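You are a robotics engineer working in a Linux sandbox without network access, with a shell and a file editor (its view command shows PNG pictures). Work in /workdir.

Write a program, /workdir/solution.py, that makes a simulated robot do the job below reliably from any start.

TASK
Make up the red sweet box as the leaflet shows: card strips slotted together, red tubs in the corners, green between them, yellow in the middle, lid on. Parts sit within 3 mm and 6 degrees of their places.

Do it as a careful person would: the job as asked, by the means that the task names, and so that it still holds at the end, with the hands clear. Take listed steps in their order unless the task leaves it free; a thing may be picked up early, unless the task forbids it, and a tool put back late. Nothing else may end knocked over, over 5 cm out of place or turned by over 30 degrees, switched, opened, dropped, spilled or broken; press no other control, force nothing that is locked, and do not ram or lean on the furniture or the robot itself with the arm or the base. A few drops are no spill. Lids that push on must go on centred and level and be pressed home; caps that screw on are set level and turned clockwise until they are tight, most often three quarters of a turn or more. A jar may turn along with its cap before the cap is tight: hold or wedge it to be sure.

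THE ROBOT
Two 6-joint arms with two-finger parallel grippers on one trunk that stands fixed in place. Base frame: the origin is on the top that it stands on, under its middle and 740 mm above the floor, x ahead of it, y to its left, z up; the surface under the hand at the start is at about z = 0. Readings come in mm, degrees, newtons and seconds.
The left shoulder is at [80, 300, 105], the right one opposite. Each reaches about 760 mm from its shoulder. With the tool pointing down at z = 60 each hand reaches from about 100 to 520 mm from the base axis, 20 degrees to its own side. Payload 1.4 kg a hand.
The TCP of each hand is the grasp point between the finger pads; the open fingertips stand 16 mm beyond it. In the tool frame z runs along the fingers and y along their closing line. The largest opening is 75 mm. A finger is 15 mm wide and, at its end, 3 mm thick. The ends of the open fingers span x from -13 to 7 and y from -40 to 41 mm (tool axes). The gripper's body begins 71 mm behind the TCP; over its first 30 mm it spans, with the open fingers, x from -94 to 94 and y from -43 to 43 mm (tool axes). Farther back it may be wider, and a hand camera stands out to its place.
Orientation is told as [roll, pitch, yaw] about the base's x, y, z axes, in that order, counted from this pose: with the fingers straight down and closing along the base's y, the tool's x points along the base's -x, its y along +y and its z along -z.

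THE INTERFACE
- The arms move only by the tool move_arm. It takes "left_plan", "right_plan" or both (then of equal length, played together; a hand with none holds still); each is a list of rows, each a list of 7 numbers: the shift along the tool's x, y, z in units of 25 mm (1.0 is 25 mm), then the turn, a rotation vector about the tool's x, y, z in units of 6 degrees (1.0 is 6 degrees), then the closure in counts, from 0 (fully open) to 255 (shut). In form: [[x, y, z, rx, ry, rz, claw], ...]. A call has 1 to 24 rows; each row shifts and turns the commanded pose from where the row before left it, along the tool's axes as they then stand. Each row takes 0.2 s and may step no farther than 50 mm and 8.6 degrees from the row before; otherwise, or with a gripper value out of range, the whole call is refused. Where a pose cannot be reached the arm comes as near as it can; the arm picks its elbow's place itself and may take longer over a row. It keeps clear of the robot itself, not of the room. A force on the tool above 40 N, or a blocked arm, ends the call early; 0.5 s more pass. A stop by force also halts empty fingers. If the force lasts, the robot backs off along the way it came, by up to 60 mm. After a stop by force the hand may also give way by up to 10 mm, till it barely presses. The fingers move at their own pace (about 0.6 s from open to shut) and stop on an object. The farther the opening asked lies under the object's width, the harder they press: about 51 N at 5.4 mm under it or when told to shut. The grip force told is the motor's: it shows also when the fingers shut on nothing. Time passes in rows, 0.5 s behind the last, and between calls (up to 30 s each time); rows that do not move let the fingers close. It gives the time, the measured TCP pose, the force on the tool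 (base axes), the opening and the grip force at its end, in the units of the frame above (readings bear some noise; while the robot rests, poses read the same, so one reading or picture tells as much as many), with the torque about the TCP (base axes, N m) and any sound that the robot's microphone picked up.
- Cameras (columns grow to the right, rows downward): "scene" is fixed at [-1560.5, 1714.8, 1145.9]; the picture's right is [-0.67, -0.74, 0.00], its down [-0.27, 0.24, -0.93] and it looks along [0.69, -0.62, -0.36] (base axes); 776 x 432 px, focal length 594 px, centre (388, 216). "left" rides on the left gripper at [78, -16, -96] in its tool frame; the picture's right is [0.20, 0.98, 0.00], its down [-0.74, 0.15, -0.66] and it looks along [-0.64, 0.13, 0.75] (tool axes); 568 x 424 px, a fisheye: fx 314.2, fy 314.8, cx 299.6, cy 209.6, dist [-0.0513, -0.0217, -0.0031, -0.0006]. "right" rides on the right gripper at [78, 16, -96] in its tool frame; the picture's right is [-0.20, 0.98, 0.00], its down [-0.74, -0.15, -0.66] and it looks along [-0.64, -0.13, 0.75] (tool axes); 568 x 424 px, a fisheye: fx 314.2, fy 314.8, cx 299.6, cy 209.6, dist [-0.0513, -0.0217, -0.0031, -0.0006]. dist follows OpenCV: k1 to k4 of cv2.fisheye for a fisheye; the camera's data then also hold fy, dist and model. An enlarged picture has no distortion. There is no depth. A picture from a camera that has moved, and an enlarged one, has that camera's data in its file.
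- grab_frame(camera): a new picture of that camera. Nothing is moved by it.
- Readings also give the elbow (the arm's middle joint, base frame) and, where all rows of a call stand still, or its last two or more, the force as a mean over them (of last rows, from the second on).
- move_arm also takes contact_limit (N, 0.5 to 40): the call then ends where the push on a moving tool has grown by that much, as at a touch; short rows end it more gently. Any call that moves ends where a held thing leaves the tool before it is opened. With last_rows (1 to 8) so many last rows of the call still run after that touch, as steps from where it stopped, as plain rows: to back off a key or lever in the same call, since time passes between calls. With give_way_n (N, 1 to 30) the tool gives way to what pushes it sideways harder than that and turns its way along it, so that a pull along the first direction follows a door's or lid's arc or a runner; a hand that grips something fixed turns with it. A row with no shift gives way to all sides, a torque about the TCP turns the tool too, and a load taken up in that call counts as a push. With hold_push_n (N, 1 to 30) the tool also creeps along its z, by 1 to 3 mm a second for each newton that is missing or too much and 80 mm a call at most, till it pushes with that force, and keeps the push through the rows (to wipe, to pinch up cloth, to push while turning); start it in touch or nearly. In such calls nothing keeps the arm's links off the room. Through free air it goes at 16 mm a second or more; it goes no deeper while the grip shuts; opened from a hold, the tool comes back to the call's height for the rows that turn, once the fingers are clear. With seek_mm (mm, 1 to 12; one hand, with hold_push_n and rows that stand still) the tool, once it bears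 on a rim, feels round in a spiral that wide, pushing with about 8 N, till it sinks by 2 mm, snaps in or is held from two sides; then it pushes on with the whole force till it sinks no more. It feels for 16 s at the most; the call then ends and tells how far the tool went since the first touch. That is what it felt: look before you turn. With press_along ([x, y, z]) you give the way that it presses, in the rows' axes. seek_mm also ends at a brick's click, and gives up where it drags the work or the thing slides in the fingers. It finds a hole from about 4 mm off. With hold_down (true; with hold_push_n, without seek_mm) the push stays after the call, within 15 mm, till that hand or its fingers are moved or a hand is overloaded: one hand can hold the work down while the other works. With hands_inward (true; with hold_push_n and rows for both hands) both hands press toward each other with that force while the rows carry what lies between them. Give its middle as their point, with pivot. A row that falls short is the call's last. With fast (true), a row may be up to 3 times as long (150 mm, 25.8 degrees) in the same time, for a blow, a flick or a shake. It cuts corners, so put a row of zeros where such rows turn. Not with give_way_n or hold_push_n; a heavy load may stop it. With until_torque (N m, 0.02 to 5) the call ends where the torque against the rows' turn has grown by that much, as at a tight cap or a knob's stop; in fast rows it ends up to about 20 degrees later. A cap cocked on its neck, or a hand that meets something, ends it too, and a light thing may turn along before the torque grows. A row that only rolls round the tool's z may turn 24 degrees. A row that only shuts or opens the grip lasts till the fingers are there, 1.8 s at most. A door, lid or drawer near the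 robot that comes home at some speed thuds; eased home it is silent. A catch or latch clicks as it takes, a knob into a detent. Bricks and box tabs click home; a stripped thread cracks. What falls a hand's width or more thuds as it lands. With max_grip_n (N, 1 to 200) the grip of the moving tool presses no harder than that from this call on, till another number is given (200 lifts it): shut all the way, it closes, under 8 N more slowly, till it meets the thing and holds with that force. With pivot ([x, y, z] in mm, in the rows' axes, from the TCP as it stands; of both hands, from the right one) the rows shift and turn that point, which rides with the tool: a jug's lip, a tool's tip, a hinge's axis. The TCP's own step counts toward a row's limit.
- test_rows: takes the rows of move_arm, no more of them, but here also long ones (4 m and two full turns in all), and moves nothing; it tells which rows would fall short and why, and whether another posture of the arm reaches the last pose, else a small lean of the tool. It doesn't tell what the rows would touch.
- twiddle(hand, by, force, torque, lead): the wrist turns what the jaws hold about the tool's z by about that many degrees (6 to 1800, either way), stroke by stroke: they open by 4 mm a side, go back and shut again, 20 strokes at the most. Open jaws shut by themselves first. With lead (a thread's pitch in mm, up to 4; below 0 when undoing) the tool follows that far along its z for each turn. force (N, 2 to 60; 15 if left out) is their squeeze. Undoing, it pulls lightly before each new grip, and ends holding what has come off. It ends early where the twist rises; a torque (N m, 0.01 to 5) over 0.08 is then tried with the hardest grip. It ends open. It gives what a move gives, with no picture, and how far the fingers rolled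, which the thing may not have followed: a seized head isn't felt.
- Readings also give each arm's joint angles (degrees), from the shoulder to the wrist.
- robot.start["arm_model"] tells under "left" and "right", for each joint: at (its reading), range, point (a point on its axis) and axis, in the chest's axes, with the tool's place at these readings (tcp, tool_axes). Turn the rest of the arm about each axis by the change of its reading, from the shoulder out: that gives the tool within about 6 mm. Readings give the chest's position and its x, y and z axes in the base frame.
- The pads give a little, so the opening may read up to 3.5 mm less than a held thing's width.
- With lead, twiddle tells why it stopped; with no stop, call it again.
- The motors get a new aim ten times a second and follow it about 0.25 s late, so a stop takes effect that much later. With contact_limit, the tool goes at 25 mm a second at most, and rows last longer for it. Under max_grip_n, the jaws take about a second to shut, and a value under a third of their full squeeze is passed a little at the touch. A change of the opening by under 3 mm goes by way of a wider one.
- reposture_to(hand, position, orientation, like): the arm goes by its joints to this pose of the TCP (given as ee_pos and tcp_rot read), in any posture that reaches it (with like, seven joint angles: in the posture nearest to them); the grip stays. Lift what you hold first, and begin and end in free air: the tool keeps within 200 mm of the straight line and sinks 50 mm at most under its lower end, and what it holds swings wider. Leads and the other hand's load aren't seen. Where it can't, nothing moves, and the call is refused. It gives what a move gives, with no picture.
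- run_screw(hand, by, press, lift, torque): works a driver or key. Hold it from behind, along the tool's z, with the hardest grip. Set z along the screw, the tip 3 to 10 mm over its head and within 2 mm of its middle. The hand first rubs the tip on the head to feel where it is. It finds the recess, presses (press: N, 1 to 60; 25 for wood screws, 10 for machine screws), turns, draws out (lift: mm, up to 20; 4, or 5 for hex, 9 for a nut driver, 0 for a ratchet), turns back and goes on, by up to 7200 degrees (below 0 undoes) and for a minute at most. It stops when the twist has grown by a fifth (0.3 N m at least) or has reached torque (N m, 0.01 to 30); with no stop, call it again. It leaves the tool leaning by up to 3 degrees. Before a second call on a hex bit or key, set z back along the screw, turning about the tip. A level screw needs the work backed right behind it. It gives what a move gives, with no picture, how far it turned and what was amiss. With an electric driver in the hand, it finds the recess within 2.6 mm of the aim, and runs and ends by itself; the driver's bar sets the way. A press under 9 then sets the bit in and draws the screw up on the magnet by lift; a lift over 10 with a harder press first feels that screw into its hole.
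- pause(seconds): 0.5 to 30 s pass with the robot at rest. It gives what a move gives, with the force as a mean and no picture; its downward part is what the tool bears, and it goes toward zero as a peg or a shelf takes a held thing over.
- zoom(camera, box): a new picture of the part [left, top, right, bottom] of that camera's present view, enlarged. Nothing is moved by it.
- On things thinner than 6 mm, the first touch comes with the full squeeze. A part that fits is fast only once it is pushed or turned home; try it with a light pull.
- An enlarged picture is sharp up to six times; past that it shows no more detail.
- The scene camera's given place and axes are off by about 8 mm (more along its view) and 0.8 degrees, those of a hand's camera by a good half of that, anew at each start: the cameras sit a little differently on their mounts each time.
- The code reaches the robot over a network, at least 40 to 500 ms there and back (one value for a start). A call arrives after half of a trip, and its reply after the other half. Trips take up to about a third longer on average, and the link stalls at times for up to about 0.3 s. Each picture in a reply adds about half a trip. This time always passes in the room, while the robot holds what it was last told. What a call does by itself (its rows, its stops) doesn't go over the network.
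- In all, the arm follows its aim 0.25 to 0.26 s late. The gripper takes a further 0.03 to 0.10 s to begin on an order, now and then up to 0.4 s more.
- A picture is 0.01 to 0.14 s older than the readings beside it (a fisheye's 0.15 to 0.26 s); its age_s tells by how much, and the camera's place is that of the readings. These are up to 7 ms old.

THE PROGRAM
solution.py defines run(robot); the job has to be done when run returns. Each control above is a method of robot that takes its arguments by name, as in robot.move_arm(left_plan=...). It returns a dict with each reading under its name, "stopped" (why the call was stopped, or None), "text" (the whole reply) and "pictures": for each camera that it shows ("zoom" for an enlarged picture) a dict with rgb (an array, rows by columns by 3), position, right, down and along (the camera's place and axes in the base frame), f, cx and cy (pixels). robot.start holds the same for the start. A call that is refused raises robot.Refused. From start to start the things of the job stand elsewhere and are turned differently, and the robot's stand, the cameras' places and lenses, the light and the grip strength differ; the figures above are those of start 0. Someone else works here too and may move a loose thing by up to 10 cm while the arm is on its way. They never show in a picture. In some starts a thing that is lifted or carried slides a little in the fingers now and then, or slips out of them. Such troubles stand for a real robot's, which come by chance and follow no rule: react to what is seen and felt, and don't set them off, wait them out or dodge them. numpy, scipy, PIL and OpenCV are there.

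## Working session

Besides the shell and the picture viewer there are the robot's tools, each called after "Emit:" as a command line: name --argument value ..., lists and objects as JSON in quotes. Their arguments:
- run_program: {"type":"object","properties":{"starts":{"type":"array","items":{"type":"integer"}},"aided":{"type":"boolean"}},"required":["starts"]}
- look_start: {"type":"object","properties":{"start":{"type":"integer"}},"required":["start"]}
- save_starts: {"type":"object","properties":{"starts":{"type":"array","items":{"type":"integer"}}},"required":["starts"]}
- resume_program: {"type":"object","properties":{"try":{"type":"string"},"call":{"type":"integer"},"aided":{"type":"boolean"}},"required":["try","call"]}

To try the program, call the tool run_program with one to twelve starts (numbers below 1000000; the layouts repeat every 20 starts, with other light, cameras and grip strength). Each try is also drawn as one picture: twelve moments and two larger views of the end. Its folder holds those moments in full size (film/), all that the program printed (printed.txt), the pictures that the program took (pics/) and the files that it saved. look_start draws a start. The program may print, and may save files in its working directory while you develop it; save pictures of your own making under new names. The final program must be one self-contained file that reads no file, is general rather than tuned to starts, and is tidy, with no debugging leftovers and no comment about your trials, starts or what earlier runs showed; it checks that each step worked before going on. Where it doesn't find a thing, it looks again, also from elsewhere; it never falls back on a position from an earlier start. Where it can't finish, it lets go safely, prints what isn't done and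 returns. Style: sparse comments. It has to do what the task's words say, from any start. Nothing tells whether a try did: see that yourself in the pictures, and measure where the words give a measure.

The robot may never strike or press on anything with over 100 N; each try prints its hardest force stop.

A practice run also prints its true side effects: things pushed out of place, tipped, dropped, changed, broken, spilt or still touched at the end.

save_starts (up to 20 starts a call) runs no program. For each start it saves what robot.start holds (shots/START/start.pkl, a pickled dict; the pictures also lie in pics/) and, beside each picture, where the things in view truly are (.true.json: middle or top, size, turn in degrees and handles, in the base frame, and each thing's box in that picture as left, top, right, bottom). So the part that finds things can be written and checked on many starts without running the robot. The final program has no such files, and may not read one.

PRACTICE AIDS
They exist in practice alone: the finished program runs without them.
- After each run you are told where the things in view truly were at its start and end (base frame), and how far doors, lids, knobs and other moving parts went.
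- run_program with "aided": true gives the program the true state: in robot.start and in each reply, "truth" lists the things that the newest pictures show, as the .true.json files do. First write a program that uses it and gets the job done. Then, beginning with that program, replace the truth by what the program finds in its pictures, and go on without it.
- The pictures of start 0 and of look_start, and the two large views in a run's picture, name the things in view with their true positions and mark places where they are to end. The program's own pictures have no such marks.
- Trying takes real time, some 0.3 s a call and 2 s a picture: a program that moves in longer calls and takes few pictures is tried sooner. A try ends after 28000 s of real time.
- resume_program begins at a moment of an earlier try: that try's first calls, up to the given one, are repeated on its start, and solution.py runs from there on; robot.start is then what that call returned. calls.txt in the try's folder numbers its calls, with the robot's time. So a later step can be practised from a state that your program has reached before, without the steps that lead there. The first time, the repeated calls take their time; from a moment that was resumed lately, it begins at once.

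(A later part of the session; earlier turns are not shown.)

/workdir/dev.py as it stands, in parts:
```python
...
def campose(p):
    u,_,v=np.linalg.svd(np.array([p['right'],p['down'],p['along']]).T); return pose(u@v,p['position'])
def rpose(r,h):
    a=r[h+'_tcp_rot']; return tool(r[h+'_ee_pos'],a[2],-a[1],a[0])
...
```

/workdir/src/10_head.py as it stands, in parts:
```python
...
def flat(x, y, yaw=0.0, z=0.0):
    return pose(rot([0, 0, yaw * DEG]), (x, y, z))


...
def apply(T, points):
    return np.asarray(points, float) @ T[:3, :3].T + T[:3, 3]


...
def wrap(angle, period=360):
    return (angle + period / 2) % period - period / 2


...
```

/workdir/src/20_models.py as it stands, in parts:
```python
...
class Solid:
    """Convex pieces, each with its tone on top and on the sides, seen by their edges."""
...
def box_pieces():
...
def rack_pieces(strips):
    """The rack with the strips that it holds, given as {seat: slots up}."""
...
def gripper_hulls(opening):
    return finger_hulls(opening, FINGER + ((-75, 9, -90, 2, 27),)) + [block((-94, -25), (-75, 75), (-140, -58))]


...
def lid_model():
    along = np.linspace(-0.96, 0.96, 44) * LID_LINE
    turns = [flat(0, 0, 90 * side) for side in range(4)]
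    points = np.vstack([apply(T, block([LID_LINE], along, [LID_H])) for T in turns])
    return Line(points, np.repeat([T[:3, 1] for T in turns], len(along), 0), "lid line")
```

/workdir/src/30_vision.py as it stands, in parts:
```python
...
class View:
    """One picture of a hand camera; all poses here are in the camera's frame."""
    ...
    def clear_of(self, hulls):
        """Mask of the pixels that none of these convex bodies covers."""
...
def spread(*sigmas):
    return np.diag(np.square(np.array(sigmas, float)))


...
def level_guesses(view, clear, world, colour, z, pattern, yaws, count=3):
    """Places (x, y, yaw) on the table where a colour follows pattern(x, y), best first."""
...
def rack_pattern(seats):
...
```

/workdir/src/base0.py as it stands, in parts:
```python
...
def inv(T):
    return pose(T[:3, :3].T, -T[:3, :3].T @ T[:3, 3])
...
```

```bash
cd /workdir && cat src/20_models.py && cat src/30_vision.py
```

```text
# ---------------------------------------------------------------- part models

class Solid:
    """Convex pieces, each with its tone on top and on the sides, seen by their edges."""
    ridge = False

    def __init__(self, pieces, channel="gold", spacing=4.0, backdrop=0.0):
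        self.channel, self.backdrop = channel, backdrop
        self.tones = np.array([tone for _, tone in pieces], float)
        faces, points, tangents = [], [], []
        for corners, _ in pieces:
            planes = np.unique(ConvexHull(corners).equations.round(6) + 0.0, axis=0)
            faces.append(planes)
            on = np.abs(corners @ planes[:, :3].T + planes[:, 3]) < 1e-3
            for a, b in np.argwhere(np.tril(on @ on.T.astype(int) >= 2, -1)):
                edge = corners[b] - corners[a]
                n = int(np.linalg.norm(edge) / spacing)
                points += [corners[a] + edge * (k + 0.5) / n for k in range(n)]
                tangents += [unit(edge)] * n
        most = max(map(len, faces))
        self.planes = np.array([np.vstack([f, np.tile([0, 0, 0, -1], (most - len(f), 1))])
                                for f in faces], np.float32)
        self.points, self.tangents = np.array(points), np.array(tangents)

    def cast(self, eye, through):
        """How far (1 is the given point) each ray gets, and the tone that it meets."""
        normals = self.planes[..., :3]
        rays = (through - eye).astype(np.float32)
        rate = (normals.reshape(-1, 3) @ rays.T).reshape(*normals.shape[:2], -1) + np.float32(1e-7)
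        t = -(normals @ eye + self.planes[..., 3]).astype(np.float32)[..., None] / rate
        entries = np.where(rate < 0, t, -1e9)
        entry = entries.max(1)
        entry[(entry > np.where(rate > 0, t, 1e9).min(1)) | (entry < 0)] = np.inf
        piece, ray = entry.argmin(0), np.arange(len(rays))
        up = np.clip(normals[piece, entries[piece, :, ray].argmax(1), 2], 0, 1)
        tone = self.tones[piece, 0] * up + self.tones[piece, 1] * (1 - up)
        return entry[piece, ray], np.where(np.isfinite(entry[piece, ray]), tone, self.backdrop)

    def marks(self, eye):
        """Edge points in sight: place, direction, the way to the lighter side, contrast."""
        sight = self.points - eye
        across = np.cross(unit(sight), self.tangents)
        keep = np.linalg.norm(across, axis=1) > 0.2
        keep &= self.cast(eye, self.points)[0] > 1 - 1.0 / np.linalg.norm(sight, axis=1)
        P, D, N = self.points[keep], self.tangents[keep], unit(across[keep])
        step = self.cast(eye, P + 0.4 * N)[1] - self.cast(eye, P - 0.4 * N)[1]
        keep = np.abs(step) > 0.3
        return P[keep], D[keep], (N * np.sign(step)[:, None])[keep], np.abs(step[keep])


class Line:
    """A thin printed line on a flat top."""
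    ridge = True

    def __init__(self, points, tangents, channel):
        self.points, self.tangents, self.channel = points, tangents, channel

    def marks(self, eye):
        return self.points, self.tangents, np.cross(self.tangents, [0, 0, 1]), np.ones(len(self.points))


GOLD, DULL = (1.0, 0.6), (0.0, 0.0)


def strip_pieces(slots_up, place=np.eye(4)):
    """A strip along x, with the middle of its top edge at the origin."""
    outlines = [[(-29.45, 0), (-29.45, 30), (-26.95, 34), (26.95, 34), (29.45, 30), (29.45, 0)]]
    for s in (-1, 1):
        outlines.append([(s * x, z) for x, z in ((29.45, 0), (33.55, 0), (33.55, 17), (29.45, 17))])
        outlines.append([(s * x, z) for x, z in ((33.55, 0), (89.9, 0), (91.9, 4), (91.9, 30),
                                                 (89.9, 34), (36.05, 34), (33.55, 30))])
    return [(apply(place, [(x, y, z - STRIP_H if slots_up else -z) for x, z in outline
                           for y in (-1.5, 1.5)]), GOLD) for outline in outlines]


def box_pieces():
    pieces = [(block((-93, 93), (-93, 93), (0, FLOOR)), DULL)]
    wall = ((92.8, 0), (104, 0), (104, 21.3), (92.8, 21.3))
    neck = ((92.8, 21.3), (98.2, 21.3), (98.2, 34.5), (95.2, RIM), (92.8, RIM))
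    rib = ((1.85, FLOOR), (5.9, FLOOR), (5.9, 35), (4.9, 35), (1.85, 28.7))
    for side in range(4):
        turn = flat(0, 0, 90 * side)
        for outline, tone in ((wall, DULL), (neck, GOLD)):
            pieces.append((apply(turn, [(r, s * r, z) for r, z in outline for s in (-1, 1)]), tone))
        for y in (-PITCH / 2, PITCH / 2):
            for s in (-1, 1):
                corners = [(x, y + s * w, z) for w, z in rib for x in (87.8, 92.8)]
                pieces.append((apply(turn, corners), (0.8, 0.6)))
    return pieces


def rack_pieces(strips):
    """The rack with the strips that it holds, given as {seat: slots up}."""
    wood = (0.4, 0.25)
    pieces = [(block((-100, 100), (-62, 62), (0, 8)), wood)]
    for x in (-66, 66):
        for y0, y1 in ((-60, -47), (-43, -17), (-13, 13), (17, 43), (47, 60)):
            pieces.append((block((x - 8, x + 8), (y0, y1), (8, 19)), wood))
    for seat, slots_up in strips.items():
        pieces += strip_pieces(slots_up, shift(y=seat, z=RACK_TOP))
    return pieces


def finger_hulls(opening, sections=FINGER):
    def corners(side, z, near, far, inner, outer):
        return [(x, side * (opening / 2 + y), z)
                for x, y in ((near, inner), (near, outer), (far, inner), (far, inner + 1))]
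    return [np.array(corners(side, *low) + corners(side, *high), float)
            for side in (-1, 1) for low, high in zip(sections, sections[1:])]


def gripper_hulls(opening):
    return finger_hulls(opening, FINGER + ((-75, 9, -90, 2, 27),)) + [block((-94, -25), (-75, 75), (-140, -58))]


def tub_hull(top):
    return apply(top, np.vstack([circle(TUB_R + 1, 16, z) for z in (0, -TUB_H)]))


def ring_model(colour):
    return Line(circle(TUB_RING, 64), np.cross([0, 0, 1], circle(1, 64)), colour + " ring")


def lid_model():
    along = np.linspace(-0.96, 0.96, 44) * LID_LINE
    turns = [flat(0, 0, 90 * side) for side in range(4)]
    points = np.vstack([apply(T, block([LID_LINE], along, [LID_H])) for T in turns])
    return Line(points, np.repeat([T[:3, 1] for T in turns], len(along), 0), "lid line")


# ---------------------------------------------------------------- vision

class View:
    """One picture of a hand camera; all poses here are in the camera's frame."""

    def __init__(self, picture, gains=None):
        rgb = picture["rgb"].astype(np.float32)
        self.dist = picture.get("dist")
        self.focal = np.array([picture["f"], picture.get("fy", picture["f"])])
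        self.centre = np.array([picture["cx"], picture["cy"]]) - (0.5 if self.dist is None else 0)
        self.size = np.array(rgb.shape[1::-1])
        self.scale = float(np.clip(self.focal[0] / 600, 1, 2.5))
        high, low = rgb.max(2), rgb.min(2)
        grey = rgb[(low > 0.6 * high) & (high > 50) & (high < 245)]
        if gains is None:
            tint = np.median(grey, axis=0) if len(grey) > 2000 else np.ones(3)
            gains = (tint.mean() / tint).astype(np.float32)
        self.gains, self.rgb = gains, rgb * gains
        lit = cv2.dilate((blur(high, 2) > 6).astype(np.uint8), np.ones((5, 5)))
        self.lens = cv2.erode(lit, np.ones((17, 17))) if self.dist is not None else np.ones_like(lit)
        self.channels = {}

    def project(self, points):
        xy, z = points[..., :2], points[..., 2:]
        if self.dist is None:
            return self.centre + self.focal * xy / np.maximum(z, 1e-3)
        r = np.linalg.norm(xy, axis=-1, keepdims=True) + 1e-9
        angle = np.arctan2(r, z)
        bend = 1 + sum(k * np.minimum(angle, 1.3) ** (2 * n + 2) for n, k in enumerate(self.dist))
        return self.centre + self.focal * xy * angle * bend / r

    def sample(self, image, pixels, outside=0.0, order=1):
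        return map_coordinates(image, [pixels[..., 1], pixels[..., 0]], order=order, cval=outside)

    def clear_of(self, hulls):
        """Mask of the pixels that none of these convex bodies covers."""
        covered = np.zeros_like(self.lens)
        for corners in hulls:
            points = np.vstack([corners, ((corners[:, None] + corners[None]) / 2).reshape(-1, 3)])
            points = points[points[:, 2] > 5]
            if len(points) > 3:
                pixels = np.clip(self.project(points), -3000, 3000).round().astype(np.int32)
                cv2.fillConvexPoly(covered, cv2.convexHull(pixels), 1)
        grow = 2 * int(3 * self.scale) + 1
        return self.lens & (1 - cv2.dilate(covered, np.ones((grow, grow))))

    def channel(self, name):
        if name not in self.channels:
            r, g, b = np.moveaxis(self.rgb, 2, 0)
            high = self.rgb.max(2)
            ramp = lambda value, start: np.clip((value / (high + 15) - start) / 0.15, 0, 1)
            recipes = {
                "gold": lambda: np.minimum(r, g) - b,
                "dark": lambda: -np.minimum(high, 140),
                "lid line": lambda: g - b,
                "red ring": lambda: g, "green ring": lambda: r, "yellow ring": lambda: -g,
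                "red": lambda: ramp(r - 1.2 * g, 0.1) * np.clip((r - 60) / 30, 0, 1),
                "green": lambda: ramp(g - r, 0.15),
                "yellow": lambda: ramp(np.minimum(r, 1.2 * g) - b - 2 * np.maximum(g - r, 0), 0.33),
            }
            self.channels[name] = blur(recipes[name]().astype(np.float32), 0.7 * self.scale)
        return self.channels[name]

    def from_above(self, image, clear, world, corner, size, z, step):
        """The image laid onto the level plane at height z; rows run along y."""
        x, y = np.meshgrid(corner[0] + step * np.arange(size[0]), corner[1] + step * np.arange(size[1]))
        pixels = self.project(apply(world, np.dstack([x, y, np.full(x.shape, z)]))).astype(np.float32)
        seen = cv2.remap(clear, pixels, None, cv2.INTER_NEAREST).astype(np.float32)
        return cv2.remap(image, pixels, None, cv2.INTER_LINEAR) * seen, seen


class Fit:
    """A model drawn onto a picture's edges, from pose T with covariance prior (mm, degrees)."""

    def __init__(self, view, model, T, prior, clear, reach):
        self.view, self.model, self.T = view, model, T
        self.share, self.count, self.info = 0.0, 0, np.zeros((6, 6))
        self.clear = clear.astype(np.float32)
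        self.image = np.where(clear > 0, view.channel(model.channel), np.nan)
        stiffness, eye = np.linalg.inv(prior), None
        radii = [max(reach * 0.68 ** k, 1.5) for k in range(int(np.log(max(reach, 1.5) / 1.5) / 0.385) + 3)]
        for radius in radii:
            if eye is None or np.linalg.norm(inv(self.T)[:3, 3] - eye) > 3:
                eye = inv(self.T)[:3, 3]
                marks = model.marks(eye)
            points, pixels, normals, contrast, found = self.search(*marks, radius * view.scale)
            if found.sum() < 8:
                self.share, self.count = 0.0, 0
                return
            for _ in range(3):
                miss = lambda P: ((view.project(apply(P, points)) - pixels) * normals).sum(1) / view.scale
                error = miss(self.T)
                J = np.stack([(miss(self.T @ step) - error) / 0.01 for step in NUDGES], 1)
                noise = max(radius / 3, 0.5)
                weight = found * np.minimum(contrast / 0.6, 1) ** 2 / (noise ** 2 + error ** 2) / 2
                self.info = J.T @ (J * weight[:, None])
                pull = J.T @ (weight * error) + stiffness @ gap(T, self.T)
                self.T = self.T @ nudge(-np.linalg.solve(self.info + stiffness, pull))
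        strong = contrast > 0.5
        self.points, self.hit = points[strong], (found & (np.abs(error) < 1.0))[strong]
        self.count = int(self.hit.sum())
        self.share = self.count / max(len(self.hit), 1)

    def search(self, points, tangents, lighter, contrast, radius):
        """For each mark in sight, the best edge or line across it."""
        view = self.view
        pixels = view.project(apply(self.T, points))
        keep = view.sample(self.clear, pixels) > 0.99
        points, tangents, lighter, pixels = points[keep], tangents[keep], lighter[keep], pixels[keep]
        along = unit(view.project(apply(self.T, points + 0.1 * tangents)) - pixels)
        normals = along[:, ::-1] * [-1, 1]
        normals *= np.sign(((view.project(apply(self.T, points + 0.1 * lighter)) - pixels) * normals)
                           .sum(1, keepdims=True))
        step, half = 0.5 * view.scale, 5 if self.model.ridge else 2
        n = int(radius / step) + 1
        offsets = np.arange(-n - half, n + half + 1) * step
        line = pixels[:, None] + offsets[:, None] * normals[:, None]
        values = np.mean([view.sample(self.image, line + k * view.scale * along[:, None], np.nan)
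                          for k in (-1, 0, 1)], axis=0)
        before, after = values[:, :-2 * half], values[:, 2 * half:]
        if self.model.ridge:
            response = values[:, half:-half] - (before + after) / 2
            gate = values[:, half:-half] - np.maximum(before, after)
        else:
            response = gate = after - before
        seen = np.isfinite(response[:, n])
        response, offsets = np.nan_to_num(response), offsets[half:-half]
        middle = response[:, 1:-1]
        peaks = (middle >= response[:, :-2]) & (middle > response[:, 2:]) & (np.nan_to_num(gate[:, 1:-1]) > 7)
        merit = peaks * np.minimum(middle, 60) * np.exp(-0.5 * (offsets[1:-1] / radius) ** 2)
        best, row = merit.argmax(1) + 1, np.arange(len(points))
        a, b, c = (response[row, best + k] for k in (-1, 0, 1))
        at = offsets[best] + step * np.clip(0.5 * (a - c) / np.minimum(a - 2 * b + c, -1e-6), -1, 1)
        result = points, pixels + at[:, None] * normals, normals, contrast[keep], merit.max(1) > 0
        return [part[seen] for part in result]

    def good(self, share=0.7, count=60):
        return self.share >= share and self.count >= count

    def merit(self):
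        return self.count * self.share ** 2


NUDGES = [nudge(0.01 * axis) for axis in np.eye(6)]


def spread(*sigmas):
    return np.diag(np.square(np.array(sigmas, float)))


def peaks_of(score, count, apart):
    """The highest separate peaks of a map, as (score, column, row)."""
    score, found = score.copy(), []
    for _ in range(count):
        _, best, _, (column, row) = cv2.minMaxLoc(score)
        found.append((best, column, row))
        cv2.circle(score, (column, row), apart, float(score.min()), -1)
    return found


TABLE_CORNER, TABLE_SIZE = np.array([20.0, -850.0]), np.array([660, 1450])


def level_guesses(view, clear, world, colour, z, pattern, yaws, count=3):
    """Places (x, y, yaw) on the table where a colour follows pattern(x, y), best first."""
    step = 4.0
    image, seen = view.from_above(blur(view.channel(colour), 1.5), clear, world, TABLE_CORNER,
                                  (TABLE_SIZE / step).astype(int), z, step)
    image = blur(image - 0.25 * seen, 1.0)
    x, y = np.meshgrid(*[np.arange(-42, 43) * step] * 2)
    scores = []
    for yaw in yaws:
        c, s = np.cos(yaw * DEG), np.sin(yaw * DEG)
        kernel = pattern(c * x + s * y, c * y - s * x).astype(np.float32)
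        scores.append(cv2.filter2D(image, -1, kernel / np.maximum(kernel, 0).sum(),
                                   borderType=cv2.BORDER_CONSTANT))
    which = np.argmax(scores, axis=0)
    return [(*(TABLE_CORNER + step * np.array([column, row])), yaws[which[row, column]])
            for score, column, row in peaks_of(np.max(scores, axis=0), count, 5) if score > 0.08]


def band(r, low, high):
    return (r >= low) & (r <= high)


def box_pattern(x, y):
    r = np.maximum(np.abs(x), np.abs(y))
    return band(r, 88, 102) - 0.4 * band(r, 62, 78) - 0.25 * band(r, 112, 124)


def lid_pattern(x, y):
    r = np.maximum(np.abs(x), np.abs(y))
    return band(r, 82, 104) - 0.3 * band(r, 25, 65) - 0.2 * band(r, 118, 134)


def rack_pattern(seats):
    def pattern(x, y):
        off = np.min([np.abs(y - seat) for seat in seats], axis=0)
        inside = (np.abs(x) < 92) & (off < 7)
        around = ((np.abs(x) > 102) | (off > 25)) & (np.abs(x) < 125) & (off < 45)
        return inside - 0.7 * around * inside.sum() / around.sum()
    return pattern


def ring_fit(view, clear, colour, T, prior, reach):
    """A tub's top, found by its printed ring on the right colour."""
    fit = Fit(view, RINGS[colour], T, prior, clear, reach)
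    if fit.good(0.6, 22):
        beside = view.project(apply(fit.T, fit.points[fit.hit] * 1.13))
        if view.sample(view.channel(colour), beside).mean() > 0.35:
            return fit
    return None


def find_tubs(view, clear, world):
    """The upright tubs in a picture, as (colour, fit); world is the base frame's pose."""
    step, z, tubs = 1.5, 59.0, []
    eye = inv(world)[:3, 3]
    corner, size = eye[:2] - 330, (440, 440)
    r = np.hypot(*np.meshgrid(*[np.arange(-20, 21) * step] * 2))
    disc, ring = band(r, 0, 26).astype(np.float32), np.exp(-0.5 * ((r - TUB_RING) / 1.5) ** 2).astype(np.float32)
    for colour in RINGS:
        lines = view.channel(colour + " ring")
        lines = np.clip((lines - cv2.morphologyEx(lines, cv2.MORPH_OPEN, np.ones((5, 5)))) / 25, 0, 1)
        lines = view.from_above(blur(lines, 0.8), clear, world, corner, size, z, step)[0]
        fill = view.from_above(view.channel(colour), clear, world, corner, size, z, step)[0]
        score = cv2.filter2D(lines, -1, ring / ring.sum()) * cv2.filter2D(fill, -1, disc / disc.sum())
        for value, column, row in peaks_of(score, 7, 16):
            if value > 0.02:
                T = world @ shift(*(corner + step * np.array([column, row])), z)
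                fit = ring_fit(view, clear, colour, T, spread(8, 8, 8, 1.5, 1.5, 0.1), 6)
                if fit and all(np.linalg.norm(fit.T[:3, 3] - other.T[:3, 3]) > 30 for _, other in tubs):
                    tubs.append((colour, fit))
    return tubs


def fit_fingers(view, opening, T):
    """The tool's true pose, from the outline of the fingers."""
    model = Solid([(hull, (1, 1)) for hull in finger_hulls(opening)], "dark", 2.0)
    keep = model.points[:, 2] > -48
    model.points, model.tangents = model.points[keep], model.tangents[keep]
    points, _, inward, _ = model.marks(inv(T)[:3, 3])
    image = blur(view.channel("dark"), 1.5)
    offsets = block(*[np.arange(-14, 15, 2.0)] * 2, np.arange(-21, 22, 3.0))
    tone = lambda side: view.sample(image, view.project(apply(T, points + side * inward) + offsets[:, None]), -140)
    inner = tone(1.2)
    score = np.minimum(inner - tone(-1.2), 25).mean(1) - 0.3 * inner.std(1)
    fits = [Fit(view, model, shift(*offset) @ T, spread(8, 8, 8, 0.4, 0.4, 0.4), view.lens, 5)
            for offset in offsets[np.argsort(-score)[:3]]]
    return max(fits, key=Fit.merit)


RINGS = {colour: ring_model(colour) for colour in ("red", "green", "yellow")}
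```

```bash
cd /workdir && cat dev.py sheet.py kin.py src/base0.py t3.py t11.py
```

```text
import glob,pickle,time
from PIL import Image
from sheet import sheet
for _f in sorted(glob.glob('/workdir/src/[1-8]0_*.py')): exec(compile(open(_f).read(),_f,'exec'))
np.set_printoptions(precision=2,suppress=True,linewidth=170)
def campose(p):
    u,_,v=np.linalg.svd(np.array([p['right'],p['down'],p['along']]).T); return pose(u@v,p['position'])
def rpose(r,h):
    a=r[h+'_tcp_rot']; return tool(r[h+'_ee_pos'],a[2],-a[1],a[0])
def show(view,fits,scale=1.0,raw=None):
    im=cv2.resize(np.clip(view.rgb,0,255).astype(np.uint8),None,fx=scale,fy=scale,interpolation=cv2.INTER_CUBIC)
    for f in fits:
        if f is None or not hasattr(f,'points'): continue
        for u,h in zip(view.project(apply(f.T,f.points)),f.hit):
            cv2.circle(im,tuple(int(round(x)) for x in (u+.5)*scale-.5),1,(0,255,255) if h else (255,0,255),-1)
    return Image.fromarray(im)
import sys
from PIL import Image, ImageDraw
def sheet(files,out,cols,scale=1.0,labels=None):
    ims=[Image.open(f).convert('RGB') if isinstance(f,str) else f for f in files]
    w=int(max(i.width for i in ims)*scale);h=int(max(i.height for i in ims)*scale)
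    rows=(len(ims)+cols-1)//cols
    S=Image.new('RGB',(w*cols,h*rows))
    d=ImageDraw.Draw(S)
    for k,i in enumerate(ims):
        S.paste(i.resize((int(i.width*scale),int(i.height*scale)),Image.LANCZOS),((k%cols)*w,(k//cols)*h))
        d.text(((k%cols)*w+3,(k//cols)*h+3),str(labels[k]) if labels else (files[k].split('/')[-1] if isinstance(files[k],str) else str(k)),fill=(255,255,0))
    S.save(out)
if __name__=='__main__':
    sheet(sys.argv[4:],sys.argv[1],int(sys.argv[2]),float(sys.argv[3]))
exec(open('/workdir/geo.py').read())
class Chain:
    def __init__(s,start,h):
        m=start['arm_model'][h]; use=[i for i,a in enumerate(m['axis']) if np.linalg.norm(a)>.5]
        C=pose(np.array(start['chest axes']).T,start['chest position'])
        s.use=use; s.q0=np.radians(m['at'])[use]; s.lim=np.radians(m['range'])[use]
        s.pt=app(C,np.array(m['point'])[use]); s.ax=np.array(m['axis'])[use]@C[:3,:3].T; s.ax/=np.linalg.norm(s.ax,axis=1,keepdims=True)
        u,_,v=np.linalg.svd(np.array(m['tool_axes']).T); s.T0=C@pose(u@v,m['tcp'])
    def fk(s,q):
        T=np.eye(4); J=np.zeros((6,6)); A=[];P=[]
        for a,p,d in zip(s.ax,s.pt,q-s.q0):
            A.append(T[:3,:3]@a); P.append(app(T,p)); R=cv2.Rodrigues(a*d)[0]; T=T@pose(R,p-R@p)
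        T=T@s.T0; A=np.array(A); P=np.array(P)
        return T,np.vstack([np.cross(A,T[:3,3]-P).T,A.T]),A,P
    def ik(s,G,q=None):
        if q is None:
            q=s.q0.copy()
        W=np.array([1,1,1,200,200,200.])
        for _ in range(40):
            T,J,_,_=s.fk(q); e=np.r_[G[:3,3]-T[:3,3],cv2.Rodrigues(G[:3,:3]@T[:3,:3].T)[0].ravel()]*W
            if np.linalg.norm(e)<.1: return q,np.degrees(np.minimum(q-s.lim[:,0],s.lim[:,1]-q))
            J=J*W[:,None]; d=np.linalg.solve(J.T@J+25*np.eye(6),J.T@e); q=q+d*min(1,.5/np.abs(d).max())
            q[2]=max(q[2],0.02)
        return q,np.full(6,-99.)
import numpy as np, pickle, json
from scipy.spatial.transform import Rotation as Rot
DOWN = np.diag([-1.0, 1.0, -1.0])
def pose(R, p):
    T = np.eye(4); T[:3, :3] = R; T[:3, 3] = p
    return T
def inv(T):
    return pose(T[:3, :3].T, -T[:3, :3].T @ T[:3, 3])
def rotv(v): return Rot.from_rotvec(v).as_matrix()
def logr(R): return Rot.from_matrix(R).as_rotvec()
def tool(p, yaw=0, lean=0, roll=0):
    return pose(Rot.from_euler('xyz', [roll, -lean, yaw], degrees=True).as_matrix() @ DOWN, p)
def read_pose(r, h):
    return pose(Rot.from_euler('xyz', r[h + '_tcp_rot'], degrees=True).as_matrix() @ DOWN, r[h + '_ee_pos'])
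def rows_between(A, B, claw, step=30, turn=7):
    d = B[:3, 3] - A[:3, 3]; w = logr(A[:3, :3].T @ B[:3, :3])
    n = int(max(1, np.ceil(np.linalg.norm(d) / step), np.ceil(np.degrees(np.linalg.norm(w)) / turn)))
    rows = []
    for k in range(n):
        R = A[:3, :3] @ rotv(w * k / n)
        rows.append([*(R.T @ d / n / 25), *(np.degrees(w) / n / 6), claw])
    return [[float(x) for x in r] for r in rows]
class X:
    def __init__(s, robot):
        s.r = robot; s.last = robot.start; s.claw = {'left': 0, 'right': 0}; s.log = []
    def go(s, h, T, **kw):
        rows = rows_between(read_pose(s.last, h), T, s.claw[h])
        while rows:
            s.last = s.r.move_arm(**{h + '_plan': rows[:24]}, **kw); rows = rows[24:]
        s.say(h)
    def rows(s, h, rows, **kw):
        s.last = s.r.move_arm(**{h + '_plan': rows}, **kw); s.say(h)
    def say(s, h):
        r = s.last
        print(r['t'], h, r[h + '_ee_pos'], r[h + '_tcp_rot'], r[h + '_joint angles'], r[h + '_wrist_force'], r[h+'_opening'], r['stopped'], [v for k, v in r.items() if 'reach' in k])
    def snap(s, cam, box=None, tag=''):
        r = s.r.grab_frame(camera=cam) if box is None else s.r.zoom(camera=cam, box=[int(b) for b in box])
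        p = r['pictures']['zoom' if box is not None else cam]
        s.log.append(dict(tag=tag, cam=cam, box=box, pic=p, read={k: v for k, v in s.last.items() if k not in ('pictures', 'truth', 'text')}, truth=r.get('truth')))
        return p
    def save(s):
        pickle.dump(s.log, open('log.pkl', 'wb'))
def fish(p, P):
    d = np.array(P, float) - p['position']
    x, y, z = d @ p['right'], d @ p['down'], d @ p['along']
    rr = np.hypot(x, y); th = np.arctan2(rr, z); k = p['dist']
    td = th * (1 + k[0] * th**2 + k[1] * th**4 + k[2] * th**6 + k[3] * th**8)
    return np.array([p['cx'] + p['f'] * td * x / rr, p['cy'] + p['fy'] * td * y / rr])
exec(open('/workdir/kin.py').read())
D=pickle.load(open('tmp/armdata.pkl','rb'))
np.set_printoptions(precision=2,suppress=True,linewidth=160)
for s in D:
    st=pickle.load(open(f'shots/{s}/start.pkl','rb'))
    for h in('right','left'):
        ch=Chain(st,h); X0=inv(read_pose(st,h))@Cam(st['pictures'][h]).T
        obs=[o for o in D[s] if o[1]==h]
        Q=[np.radians(o[2][h+'_joint angles'])[ch.use] for o in obs]
        def feats(q,r):
            T,J,A,P=ch.fk(q)
            pts=[((P[1]+P[2])/2,1.0,1),((P[2]+P[3])/2,1.0,2),(P[3],.4,2),(P[4],.35,3),(P[5],.35,4),(app(T,[-20,0,-95]),.7,5)]
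            g=np.array([sum(np.cross(p-P[j],[0,0,-9.81*m])@A[j] for p,m,k in pts if k>=j) for j in range(6)])/1000
            w=np.r_[r[h+'_wrist_force'],np.array(r[h+'_wrist_torque'])*1000]
            return g,J.T@w/1000
        F=[feats(q,o[2]) for q,o in zip(Q,obs)]
        for mode in (0,1,2,3):
            def f(x):
                res=[]
                for q,o,(g,fr) in zip(Q,obs,F):
                    d=x[:6].copy()
                    if mode>=1: d+=x[15:21]*g
                    if mode==2: d+=x[21:27]*np.tanh(g/.1)
                    if mode==3: d+=x[21:27]*np.tanh(fr/np.array([.5,.5,.5,.1,.1,.05]))
                    Tt=ch.fk(q+np.radians(d))[0]@inv(ch.fk(q)[0])@read_pose(o[2],h)
                    To=pose(rz(x[14]),[x[12],x[13],0])@o[4]@inv(X0@delta(np.r_[x[6:9],np.radians(x[9:12])]))
                    E=inv(Tt)@To; res+=[E[:3,3]/.7,np.degrees(logr(E[:3,:3]))/.15]
                return np.concatenate(res+[x[:6]/2,x[6:9]/5,x[9:12]/.6,x[12:15]/.3,x[15:21]/.5,x[21:27]/.5])
            r=least_squares(f,np.zeros(27)); e=r.fun[:6*len(obs)].reshape(-1,6)*[.7,.7,.7,.15,.15,.15]
            print(s,h,mode,len(obs),'rms',e.std(0),'off',r.x[:6],'cam',r.x[6:12]); 
            if mode: print('      k',r.x[15:21],'b',r.x[21:27])
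exec(open('dev.py').read())
offs=[];t0=time.time(); ims=[]
for s in range(20):
    st=pickle.load(open(f'shots/{s}/start.pkl','rb')); line=f'{s:2d}'
    for h in('left','right'):
        p=st['pictures'][h]; v=View(p); T0=inv(campose(p))@rpose(st,h)
        f=fit_fingers(v,st[h+'_opening'],T0); d=inv(f.T)[:3,3]-inv(T0)[:3,3]; offs.append(np.r_[d,gap(T0,f.T)[3:]]*([1,1,1,1,1,1] if h=='left' else [1,-1,1,-1,1,-1]))
        line+=f'  {f.share:.2f} {f.count} {offs[-1]}'
    print(line)
print(np.mean(offs,0),np.std(offs,0),time.time()-t0)
```

```bash
cd /workdir && cat > t12.py <<'EOF'
exec(open('dev.py').read())
C=pickle.load(open('tmp/cal.pkl','rb'))
for s in C:
    print(s,[(i,e['tag'],e['cam'][0]) for i,e in enumerate(C[s])])
e=C[4][0]; print(e.keys(), e['pic'].keys(), e['read'].keys())
for e in C[4]:
    if e['truth']:
        print(e['truth']); break
EOF
python3 t12.py; cat solution.py | tail -50
```

```text
4 [(0, 'finger', 'l'), (1, 'fingerz', 'l'), (2, 'finger', 'l'), (3, 'fingerz', 'l'), (4, 'finger', 'l'), (5, 'fingerz', 'l'), (6, 'finger', 'l'), (7, 'fingerz', 'l'), (8, 'finger', 'l'), (9, 'fingerz', 'l'), (10, 'finger', 'l'), (11, 'fingerz', 'l'), (12, 'finger', 'r'), (13, 'fingerz', 'r'), (14, 'finger', 'r'), (15, 'fingerz', 'r'), (16, 'finger', 'r'), (17, 'fingerz', 'r'), (18, 'finger', 'r'), (19, 'fingerz', 'r'), (20, 'finger', 'r'), (21, 'fingerz', 'r'), (22, 'finger', 'r'), (23, 'fingerz', 'r'), (24, 'lid', 'r'), (25, 'lid', 'r'), (26, 'lid', 'r'), (27, 'lid', 'r'), (28, 'lid', 'r'), (29, 'lidw', 'r'), (30, 'lid', 'r'), (31, 'rack', 'r'), (32, 'rack', 'r'), (33, 'rack', 'r'), (34, 'rack', 'r'), (35, 'rack', 'r'), (36, 'rackw', 'r'), (37, 'rack', 'r'), (38, 'box', 'r'), (39, 'box', 'r'), (40, 'box', 'r'), (41, 'box', 'r'), (42, 'box', 'r'), (43, 'boxw', 'r'),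 (44, 'box', 'r'), (45, 'box', 'r'), (46, 'box', 'r'), (47, 'box', 'r'), (48, 'box', 'r'), (49, 'boxw', 'r'), (50, 'box', 'r'), (51, 'box', 'r'), (52, 'box', 'r'), (53, 'box', 'r'), (54, 'box', 'r'), (55, 'boxw', 'r'), (56, 'box', 'r'), (57, 'box', 'r'), (58, 'box', 'r'), (59, 'box', 'r'), (60, 'box', 'r'), (61, 'boxw', 'r'), (62, 'tubs', 'l'), (63, 'tubs', 'l'), (64, 'tubs', 'l'), (65, 'tubs', 'l'), (66, 'tubs', 'l'), (67, 'tubsw', 'l'), (68, 'tubs', 'l'), (69, 'box', 'l'), (70, 'box', 'l'), (71, 'box', 'l'), (72, 'box', 'l'), (73, 'box', 'l'), (74, 'boxw', 'l'), (75, 'box', 'l'), (76, 'box', 'l'), (77, 'box', 'l'), (78, 'box', 'l'), (79, 'box', 'l'), (80, 'boxw', 'l'), (81, 'box', 'l'), (82, 'box', 'l'), (83, 'box', 'l'), (84, 'box', 'l'), (85, 'box', 'l'), (86, 'boxw', 'l')]
19 [(0, 'finger', 'l'), (1, 'fingerz', 'l'), (2, 'finger', 'l'), (3, 'fingerz', 'l'), (4, 'finger', 'l'), (5, 'fingerz', 'l'), (6, 'finger', 'l'), (7, 'fingerz', 'l'), (8, 'finger', 'l'), (9, 'fingerz', 'l'), (10, 'finger', 'l'), (11, 'fingerz', 'l'), (12, 'finger', 'r'), (13, 'fingerz', 'r'), (14, 'finger', 'r'), (15, 'fingerz', 'r'), (16, 'finger', 'r'), (17, 'fingerz', 'r'), (18, 'finger', 'r'), (19, 'fingerz', 'r'), (20, 'finger', 'r'), (21, 'fingerz', 'r'), (22, 'finger', 'r'), (23, 'fingerz', 'r'), (24, 'lid', 'r'), (25, 'lid', 'r'), (26, 'lid', 'r'), (27, 'lid', 'r'), (28, 'lid', 'r'), (29, 'lidw', 'r'), (30, 'lid', 'r'), (31, 'rack', 'r'), (32, 'rack', 'r'), (33, 'rack', 'r'), (34, 'rack', 'r'), (35, 'rack', 'r'), (36, 'rackw', 'r'), (37, 'rack', 'r'), (38, 'box', 'r'), (39, 'box', 'r'), (40, 'box', 'r'), (41, 'box', 'r'), (42, 'box', 'r'), (43, 'boxw', 'r'), (44, 'box', 'r'), (45, 'box', 'r'), (46, 'box', 'r'), (47, 'box', 'r'), (48, 'box', 'r'), (49, 'boxw', 'r'), (50, 'box', 'r'), (51,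 'box', 'r'), (52, 'box', 'r'), (53, 'box', 'r'), (54, 'box', 'r'), (55, 'boxw', 'r'), (56, 'box', 'r'), (57, 'box', 'r'), (58, 'box', 'r'), (59, 'box', 'r'), (60, 'box', 'r'), (61, 'boxw', 'r'), (62, 'tubs', 'l'), (63, 'tubs', 'l'), (64, 'tubs', 'l'), (65, 'tubs', 'l'), (66, 'tubs', 'l'), (67, 'tubsw', 'l'), (68, 'tubs', 'l'), (69, 'box', 'l'), (70, 'box', 'l'), (71, 'box', 'l'), (72, 'box', 'l'), (73, 'box', 'l'), (74, 'boxw', 'l'), (75, 'box', 'l'), (76, 'box', 'l'), (77, 'box', 'l'), (78, 'box', 'l'), (79, 'box', 'l'), (80, 'boxw', 'l'), (81, 'box', 'l'), (82, 'box', 'l'), (83, 'box', 'l'), (84, 'box', 'l'), (85, 'box', 'l'), (86, 'boxw', 'l')]
dict_keys(['tag', 'cam', 'box', 'pic', 'read', 'truth', 'Tc']) dict_keys(['position', 'right', 'down', 'along', 'f', 'cx', 'cy', 'fy', 'dist', 'model', 'age_s', 'rgb']) dict_keys(['stopped', 't', 'left_ee_pos', 'left_tcp_rot', 'left_wrist_force', 'left_mean force', 'left_wrist_torque', 'left_opening', 'left_grip_force', 'left_joint angles', 'left_elbow', 'right_ee_pos', 'right_tcp_rot', 'right_wrist_force', 'right_mean force', 'right_wrist_torque', 'right_opening', 'right_grip_force', 'right_joint angles', 'right_elbow', "left joints allow a turn about the tool's z of", 'chest position', 'chest axes'])
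[{'name': 'red sweet box', 'centre': [347.0, 2.0, 20.0], 'size': [208.0, 208.0, 40.0], 'yaw': -94.0, 'tilt': 0, 'foot_top_z': [0.0, 40.0]}, {'name': 'slotted card strip', 'centre': [370.0, -150.0, 25.0], 'size': [184.0, 3.0, 34.0], 'yaw': 0.0, 'tilt': 0, 'foot_top_z': [8.0, 42.0]}, {'name': 'slotted card strip', 'centre': [370.0, -180.0, 25.0], 'size': [184.0, 3.0, 34.0], 'yaw': 0.0, 'tilt': 0, 'foot_top_z': [8.0, 42.0]}, {'name': 'slotted card strip', 'centre': [370.0, -210.0, 25.0], 'size': [184.0, 3.0, 34.0], 'yaw': 0.0, 'tilt': 180, 'foot_top_z': [8.0, 42.0]}, {'name': 'slotted card strip', 'centre': [370.0, -240.0, 25.0], 'size': [184.0, 3.0, 34.0], 'yaw': 0.0, 'tilt': 180, 'foot_top_z': [8.0, 42.0]}, {'name': 'pistachio tub', 'centre': [291.0, 364.0, 35.0], 'size': [54.0, 54.0, 54.0], 'yaw': -115.0, 'tilt': 0, 'foot_top_z': [8.0, 62.0]}, {'name': 'red date tub', 'centre': [291.0, 280.0, 35.0], 'size': [54.0, 54.0, 54.0], 'yaw': -68.0, 'tilt': 0, 'foot_top_z': [8.0, 62.0]}, {'name': 'red date tub', 'centre': [291.0, 196.0, 35.0], 'size': [54.0, 54.0, 54.0], 'yaw': -71.0, 'tilt': 0, 'foot_top_z': [8.0, 62.0]}, {'name': 'kumquat tub', 'centre': [375.0, 364.0, 35.0], 'size': [54.0, 54.0, 54.0], 'yaw': -74.0, 'tilt': 0, 'foot_top_z': [8.0, 62.0]}, {'name': 'pistachio tub', 'centre': [375.0, 280.0, 35.0], 'size': [54.0, 54.0, 54.0], 'yaw': -77.0, 'tilt': 0, 'foot_top_z': [8.0, 62.0]}, {'name': 'red date tub', 'centre': [375.0, 196.0, 35.0], 'size': [54.0, 54.0, 54.0], 'yaw': -80.0, 'tilt': 0, 'foot_top_z': [8.0, 62.0]}, {'name': 'pistachio tub', 'centre': [463.0, 379.0, 35.0], 'size': [54.0, 54.0, 54.0], 'yaw': 30.0, 'tilt': 0, 'foot_top_z': [8.0, 62.0]}, {'name': 'pistachio tub', 'centre': [459.0, 280.0, 35.0], 'size': [54.0, 54.0, 54.0], 'yaw': -86.0, 'tilt': 0, 'foot_top_z':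 [8.0, 62.0]}, {'name': 'red date tub', 'centre': [459.0, 196.0, 35.0], 'size': [54.0, 54.0, 54.0], 'yaw': -89.0, 'tilt': 0, 'foot_top_z': [8.0, 62.0]}, {'name': 'sweet box lid', 'centre': [378.0, -410.0, 36.0], 'size': [208.0, 208.0, 72.0], 'yaw': -108.0, 'tilt': 0, 'foot_top_z': [0.0, 72.0]}, {'name': 'white tub tray', 'centre': [375.0, 280.0, 7.0], 'size': [255.0, 255.0, 13.0], 'yaw': -90.0, 'tilt': 0, 'foot_top_z': [0.0, 13.0]}]
    def fk(s,q):
        T=np.eye(4); J=np.zeros((6,6)); A=[];P=[]
        for a,p,d in zip(s.ax,s.pt,q-s.q0):
            A.append(T[:3,:3]@a); P.append(app(T,p)); R=cv2.Rodrigues(a*d)[0]; T=T@pose(R,p-R@p)
        T=T@s.T0; A=np.array(A); P=np.array(P)
        return T,np.vstack([np.cross(A,T[:3,3]-P).T,A.T]),A,P
    def ik(s,G,q=None):
        if q is None:
            q=s.q0.copy()
        W=np.array([1,1,1,200,200,200.])
        for _ in range(40):
            T,J,_,_=s.fk(q); e=np.r_[G[:3,3]-T[:3,3],cv2.Rodrigues(G[:3,:3]@T[:3,:3].T)[0].ravel()]*W
            if np.linalg.norm(e)<.1: return q,np.degrees(np.minimum(q-s.lim[:,0],s.lim[:,1]-q))
            J=J*W[:,None]; d=np.linalg.solve(J.T@J+25*np.eye(6),J.T@e); q=q+d*min(1,.5/np.abs(d).max())
            q[2]=max(q[2],0.02)
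        return q,np.full(6,-99.)
def run(robot):
    x = X(robot); x.say=lambda h:None
    st=robot.start; tr={t['name']:np.array(t['centre']) for t in st['truth']}
    B=tr['red sweet box']*[1,1,0]; ch={h:Chain(st,h) for h in('left','right')}
    rng=np.random.default_rng(1)
    def go(h,T):
        rows=rows_between(read_pose(x.last,h),T,x.claw[h]); rows+= [[0,0,0,0,0,0,x.claw[h]]]*3
        while rows:
            x.rows(h,rows[:24]); rows=rows[24:]
    def views(h,C,n,tag,yaws,zs=(85,130),spread=50):
        k=0;tries=0
        while k<n and tries<3000:
            tries+=1
            yaw=rng.uniform(*yaws); a=np.radians(yaw)
            T=tool(C*[1,1,0]+[-15*np.cos(a)+rng.uniform(-spread,spread),-15*np.sin(a)+rng.uniform(-spread,spread),rng.uniform(*zs)],yaw,rng.uniform(-20,22),rng.uniform(-5,5))
            q,m=ch[h].ik(T)
            if m.min()<4 or m[2]<15: continue
            go(h,T); x.snap(h,tag=tag); k+=1
            if k%5==0: x.snap(h,[110,0,458,260],tag=tag+'w')
    for h,sg in(('left',1),('right',-1)):
        go(h,tool([230,sg*450,125],sg*35,0) if h=='left' else tool([170,-470,120],-60,0))
    for h in ('left','right'):
        for c in (0,90,170,235,255,0):
            x.claw[h]=c; x.rows(h,[[0,0,0,0,0,0,c]]*5); x.snap(h,tag='finger'); x.snap(h,[170,130,430,370],tag='fingerz')
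    views('right',tr['sweet box lid'],6,'lid',(-70,30),(100,130),40)
    S=[np.array(t['centre']) for t in st['truth'] if 'card' in t['name']]
    go('right',tool([280,-350,120],0,0))
    views('right',np.mean(S,0),6,'rack',(-40,80),(80,120),30)
    views('right',B,20,'box',(-30,120))
    go('right',tool([250,-300,120],0,0)); go('right',tool([170,-470,120],-60,0))
    S=[np.array(t['centre']) for t in st['truth'] if t['name'].endswith('tub')]
    views('left',np.mean(S,0),6,'tubs',(-70,50),(105,130),50)
    views('left',B,15,'box',(-110,10),(105,130))
    x.save()
```

```bash
cd /workdir && cat > t12.py <<'EOF'
exec(open('dev.py').read())
C=pickle.load(open('tmp/cal.pkl','rb'))
TR={4:dict(box=(347,2,-4),lid=(378,-410,-18),rack=(370,-195,0)),19:dict(box=(218,-55,-3),lid=(316,-495,-22),rack=(237,-264,-6))}
M=dict(box=Solid(box_pieces()),lid=lid_model(),rack=Solid(rack_pieces({45:True,15:True,-15:False,-45:False})))
G=dict(box=('yellow',38,box_pattern,np.arange(-45,45,6)),lid=('red',44,lid_pattern,np.arange(-45,45,6)),rack=('yellow',36,rack_pattern(RACK_SEATS),np.arange(-90,90,5)))
for s in C:
    for i,e in enumerate(C[s]):
        if e['tag'] not in M: continue
        if e['tag']=='box' and i%3: continue
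        t0=time.time(); k=e['tag']; h=e['cam']; v=View(e['pic']); W=inv(campose(e['pic']))
        tl=inv(campose(e['pic']))@rpose(e['read'],h)
        clear=v.clear_of([apply(tl,x) for x in gripper_hulls(e['read'][h+'_opening']+3)])
        gs=level_guesses(v,clear,W,*G[k]); t1=time.time()
        fits=[Fit(v,M[k],W@flat(*g),spread(12,12,15,3,3,5),clear,14) for g in gs]
        b=max(fits,key=Fit.merit); Tw=e['Tc']@b.T
        d=gap(flat(*TR[s][k]),Tw); d[5]=wrap(d[5],90 if k!='rack' else 180)
        print(s,i,k,' '.join(f'{f.share:.2f}/{f.count}' for f in fits),d,f'{t1-t0:.2f} {time.time()-t1:.2f}')
EOF
python3 t12.py
```

```text
4 24 lid 0.99/139 0.99/139 0.46/56 [ 2.74  7.1  -3.75 -0.69  0.3   0.44] 0.13 0.07
4 25 lid 0.96/139 0.42/56 0.96/139 [ 2.11  5.06 -3.14 -0.92  0.52  0.09] 0.11 0.07
4 26 lid 0.93/123 0.93/123 0.93/123 [ 2.18  4.44 -3.65 -0.94  0.41  0.18] 0.10 0.07
4 27 lid 0.99/133 0.99/133 0.40/52 [ 3.04  4.65 -3.67 -1.06  0.46  0.04] 0.09 0.07
4 28 lid 0.97/134 0.97/134 0.97/134 [ 1.96  5.86 -2.95 -0.91  0.38  0.52] 0.10 0.07
4 30 lid 0.95/149 0.96/150 0.95/149 [ 3.82  4.45 -4.25 -0.92  0.24  0.32] 0.10 0.07
4 31 rack 0.99/202 0.99/199 0.78/141 [ 1.37  0.83 -3.2  -0.16 -0.06  0.21] 0.17 0.16
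4 32 rack 0.96/160 0.61/112 0.06/9 [ 0.78  0.83 -3.52  0.53  0.01  0.01] 0.16 0.14
4 33 rack 0.97/187 0.60/116 0.97/186 [ 1.26  0.67 -2.99  0.06  0.1  -0.13] 0.16 0.16
4 34 rack 0.92/193 0.77/159 0.49/57 [ 0.88 -0.43 -1.91 -0.27  0.07  0.54] 0.17 0.15
4 35 rack 0.99/175 0.71/158 0.86/144 [-0.22 -2.13 -1.05 -0.64  0.36  0.24] 0.16 0.15
4 37 rack 1.00/170 1.00/169 1.00/170 [ 2.08  0.49 -2.76 -0.4  -0.05  0.06] 0.16 0.16
4 39 box 0.92/431 0.34/154 0.40/87 [ 0.77 -1.47  2.58  0.25 -0.25  0.37] 0.09 0.18
4 42 box 0.91/488 0.30/161 0.22/96 [-0.44 -0.13 -0.07 -0.25  0.15 -0.08] 0.09 0.19
4 45 box 0.94/399 0.25/88 0.21/96 [-1.19  0.55  0.69  0.15  0.19  0.21] 0.09 0.19
4 48 box 0.92/383 0.09/22 0.28/47 [-1.12  0.14  1.85 -0.07  0.23 -0.11] 0.09 0.15
4 51 box 0.91/374 0.38/145 0.26/90 [ 0.03  0.38  0.11  0.03  0.23 -0.02] 0.09 0.20
4 54 box 0.93/473 0.34/162 0.19/64 [ 0.18  0.27 -0.13  0.14  0.18 -0.14] 0.09 0.19
4 57 box 0.92/437 0.25/115 0.92/435 [ 0.92  0.21  0.72  0.16 -0.44  0.37] 0.09 0.20
4 60 box 0.96/415 0.22/89 0.21/87 [ 0.59  0.14  0.32 -0.15  0.04 -0.25] 0.11 0.23
4 69 box 0.95/432 0.35/153 0.34/154 [-1.53 -1.94 -0.34 -0.26  0.32 -0.21] 0.09 0.19
4 72 box 0.93/386 0.29/122 0.40/155 [ 1.07  0.67  0.25  0.11 -0.03  0.04] 0.09 0.20
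4 75 box 0.92/451 0.33/170 0.92/450 [ 0.24  0.91 -0.39 -0.16  0.22  0.08] 0.09 0.19
4 78 box 0.97/428 0.28/131 0.31/142 [-0.24 -0.32  1.26  0.24 -0.25  0.43] 0.09 0.21
4 81 box 0.94/394 0.37/156 0.27/112 [-0.76 -0.94  1.21 -0.24 -0.24 -0.24] 0.09 0.18
4 84 box 0.93/386 0.25/131 0.45/178 [-0.43  0.46  0.66  0.23  0.03 -0.14] 0.09 0.18
19 24 lid 1.00/142 0.53/66 1.00/142 [-1.21 -0.92 -0.57 -1.04  0.26  1.03] 0.09 0.07
19 25 lid 1.00/144 0.46/63 1.00/144 [-2.22 -3.45 -0.63 -1.09  0.43  0.67] 0.09 0.07
19 26 lid 0.99/132 0.59/76 0.99/132 [-1.79 -3.12 -0.62 -1.03  0.41  0.78] 0.09 0.07
19 27 lid 1.00/131 0.48/59 1.00/131 [-1.49 -2.3  -0.93 -1.19  0.4   0.83] 0.09 0.07
19 28 lid 1.00/129 1.00/129 0.48/71 [-1.83 -1.12 -0.4  -1.    0.41  1.07] 0.09 0.07
19 30 lid 0.97/150 0.97/150 0.97/150 [-1.04 -3.48 -0.36 -1.23  0.3   0.66] 0.09 0.07
19 31 rack 0.96/192 0.82/142 0.98/193 [-0.58 -0.85 -1.06 -0.64  0.02 -0.24] 0.16 0.15
19 32 rack 0.99/259 1.00/290 0.90/259 [-2.76 -1.72 -0.83 -0.33  0.67 -0.16] 0.16 0.17
19 33 rack 0.97/163 0.57/100 0.85/138 [-0.85 -1.38 -1.09 -0.32  0.08 -0.36] 0.16 0.16
19 34 rack 0.99/198 0.63/126 0.70/133 [-0.66 -1.36 -1.21 -0.52  0.08 -0.26] 0.16 0.15
19 35 rack 0.99/161 0.80/140 0.86/137 [-1.43 -0.9  -0.71 -0.51  0.29  0.1 ] 0.16 0.15
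19 37 rack 0.99/144 0.99/149 0.81/125 [-2.51 -2.33 -0.7  -0.72  0.58 -0.23] 0.15 0.16
19 39 box 0.92/350 0.92/350 0.33/78 [-0.77  0.67  0.97  0.25 -0.19  0.17] 0.09 0.16
19 42 box 0.96/442 0.28/122 0.96/438 [ 0.84 -0.99  0.41  0.03  0.08 -0.09] 0.09 0.18
19 45 box 0.88/391 0.47/175 0.42/171 [-0.61  0.21  0.94  0.07  0.03  0.23] 0.09 0.18
19 48 box 0.94/487 0.35/193 0.29/80 [ 0.27  0.58  0.09  0.16  0.03 -0.25] 0.09 0.19
19 51 box 0.96/379 0.31/118 0.34/175 [ 1.03  0.03  0.13 -0.03 -0.29 -0.14] 0.09 0.18
19 54 box 0.94/414 0.35/157 0.48/173 [-0.89 -1.98 -0.1  -0.29  0.14 -0.21] 0.09 0.17
19 57 box 0.90/356 0.90/357 0.40/85 [ 0.49 -0.15  0.25  0.2  -0.11 -0.27] 0.09 0.16
19 60 box 0.95/506 0.46/236 0.52/247 [-1.23 -1.89  0.29 -0.24  0.19 -0.04] 0.09 0.19
19 69 box 0.91/412 0.36/164 0.23/88 [-2.32 -0.44  0.4   0.31  0.48 -0.33] 0.09 0.20
19 72 box 0.91/421 0.28/138 0.29/145 [-0.22  0.08  0.27  0.05 -0.13 -0.18] 0.10 0.20
19 75 box 0.92/429 0.23/98 0.07/28 [-0.92  1.36  0.91  0.1  -0.28 -0.25] 0.09 0.21
19 78 box 0.93/410 0.28/126 0.37/164 [-0.53 -1.07  1.29 -0.27 -0.25 -0.13] 0.09 0.18
19 81 box 0.95/540 0.22/103 0.30/144 [ 1.25  1.02  0.19 -0.02 -0.02  0.1 ] 0.09 0.21
19 84 box 0.97/391 0.28/118 0.19/91 [-0.46 -0.52  0.07  0.18 -0.34  0.35] 0.09 0.19
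```

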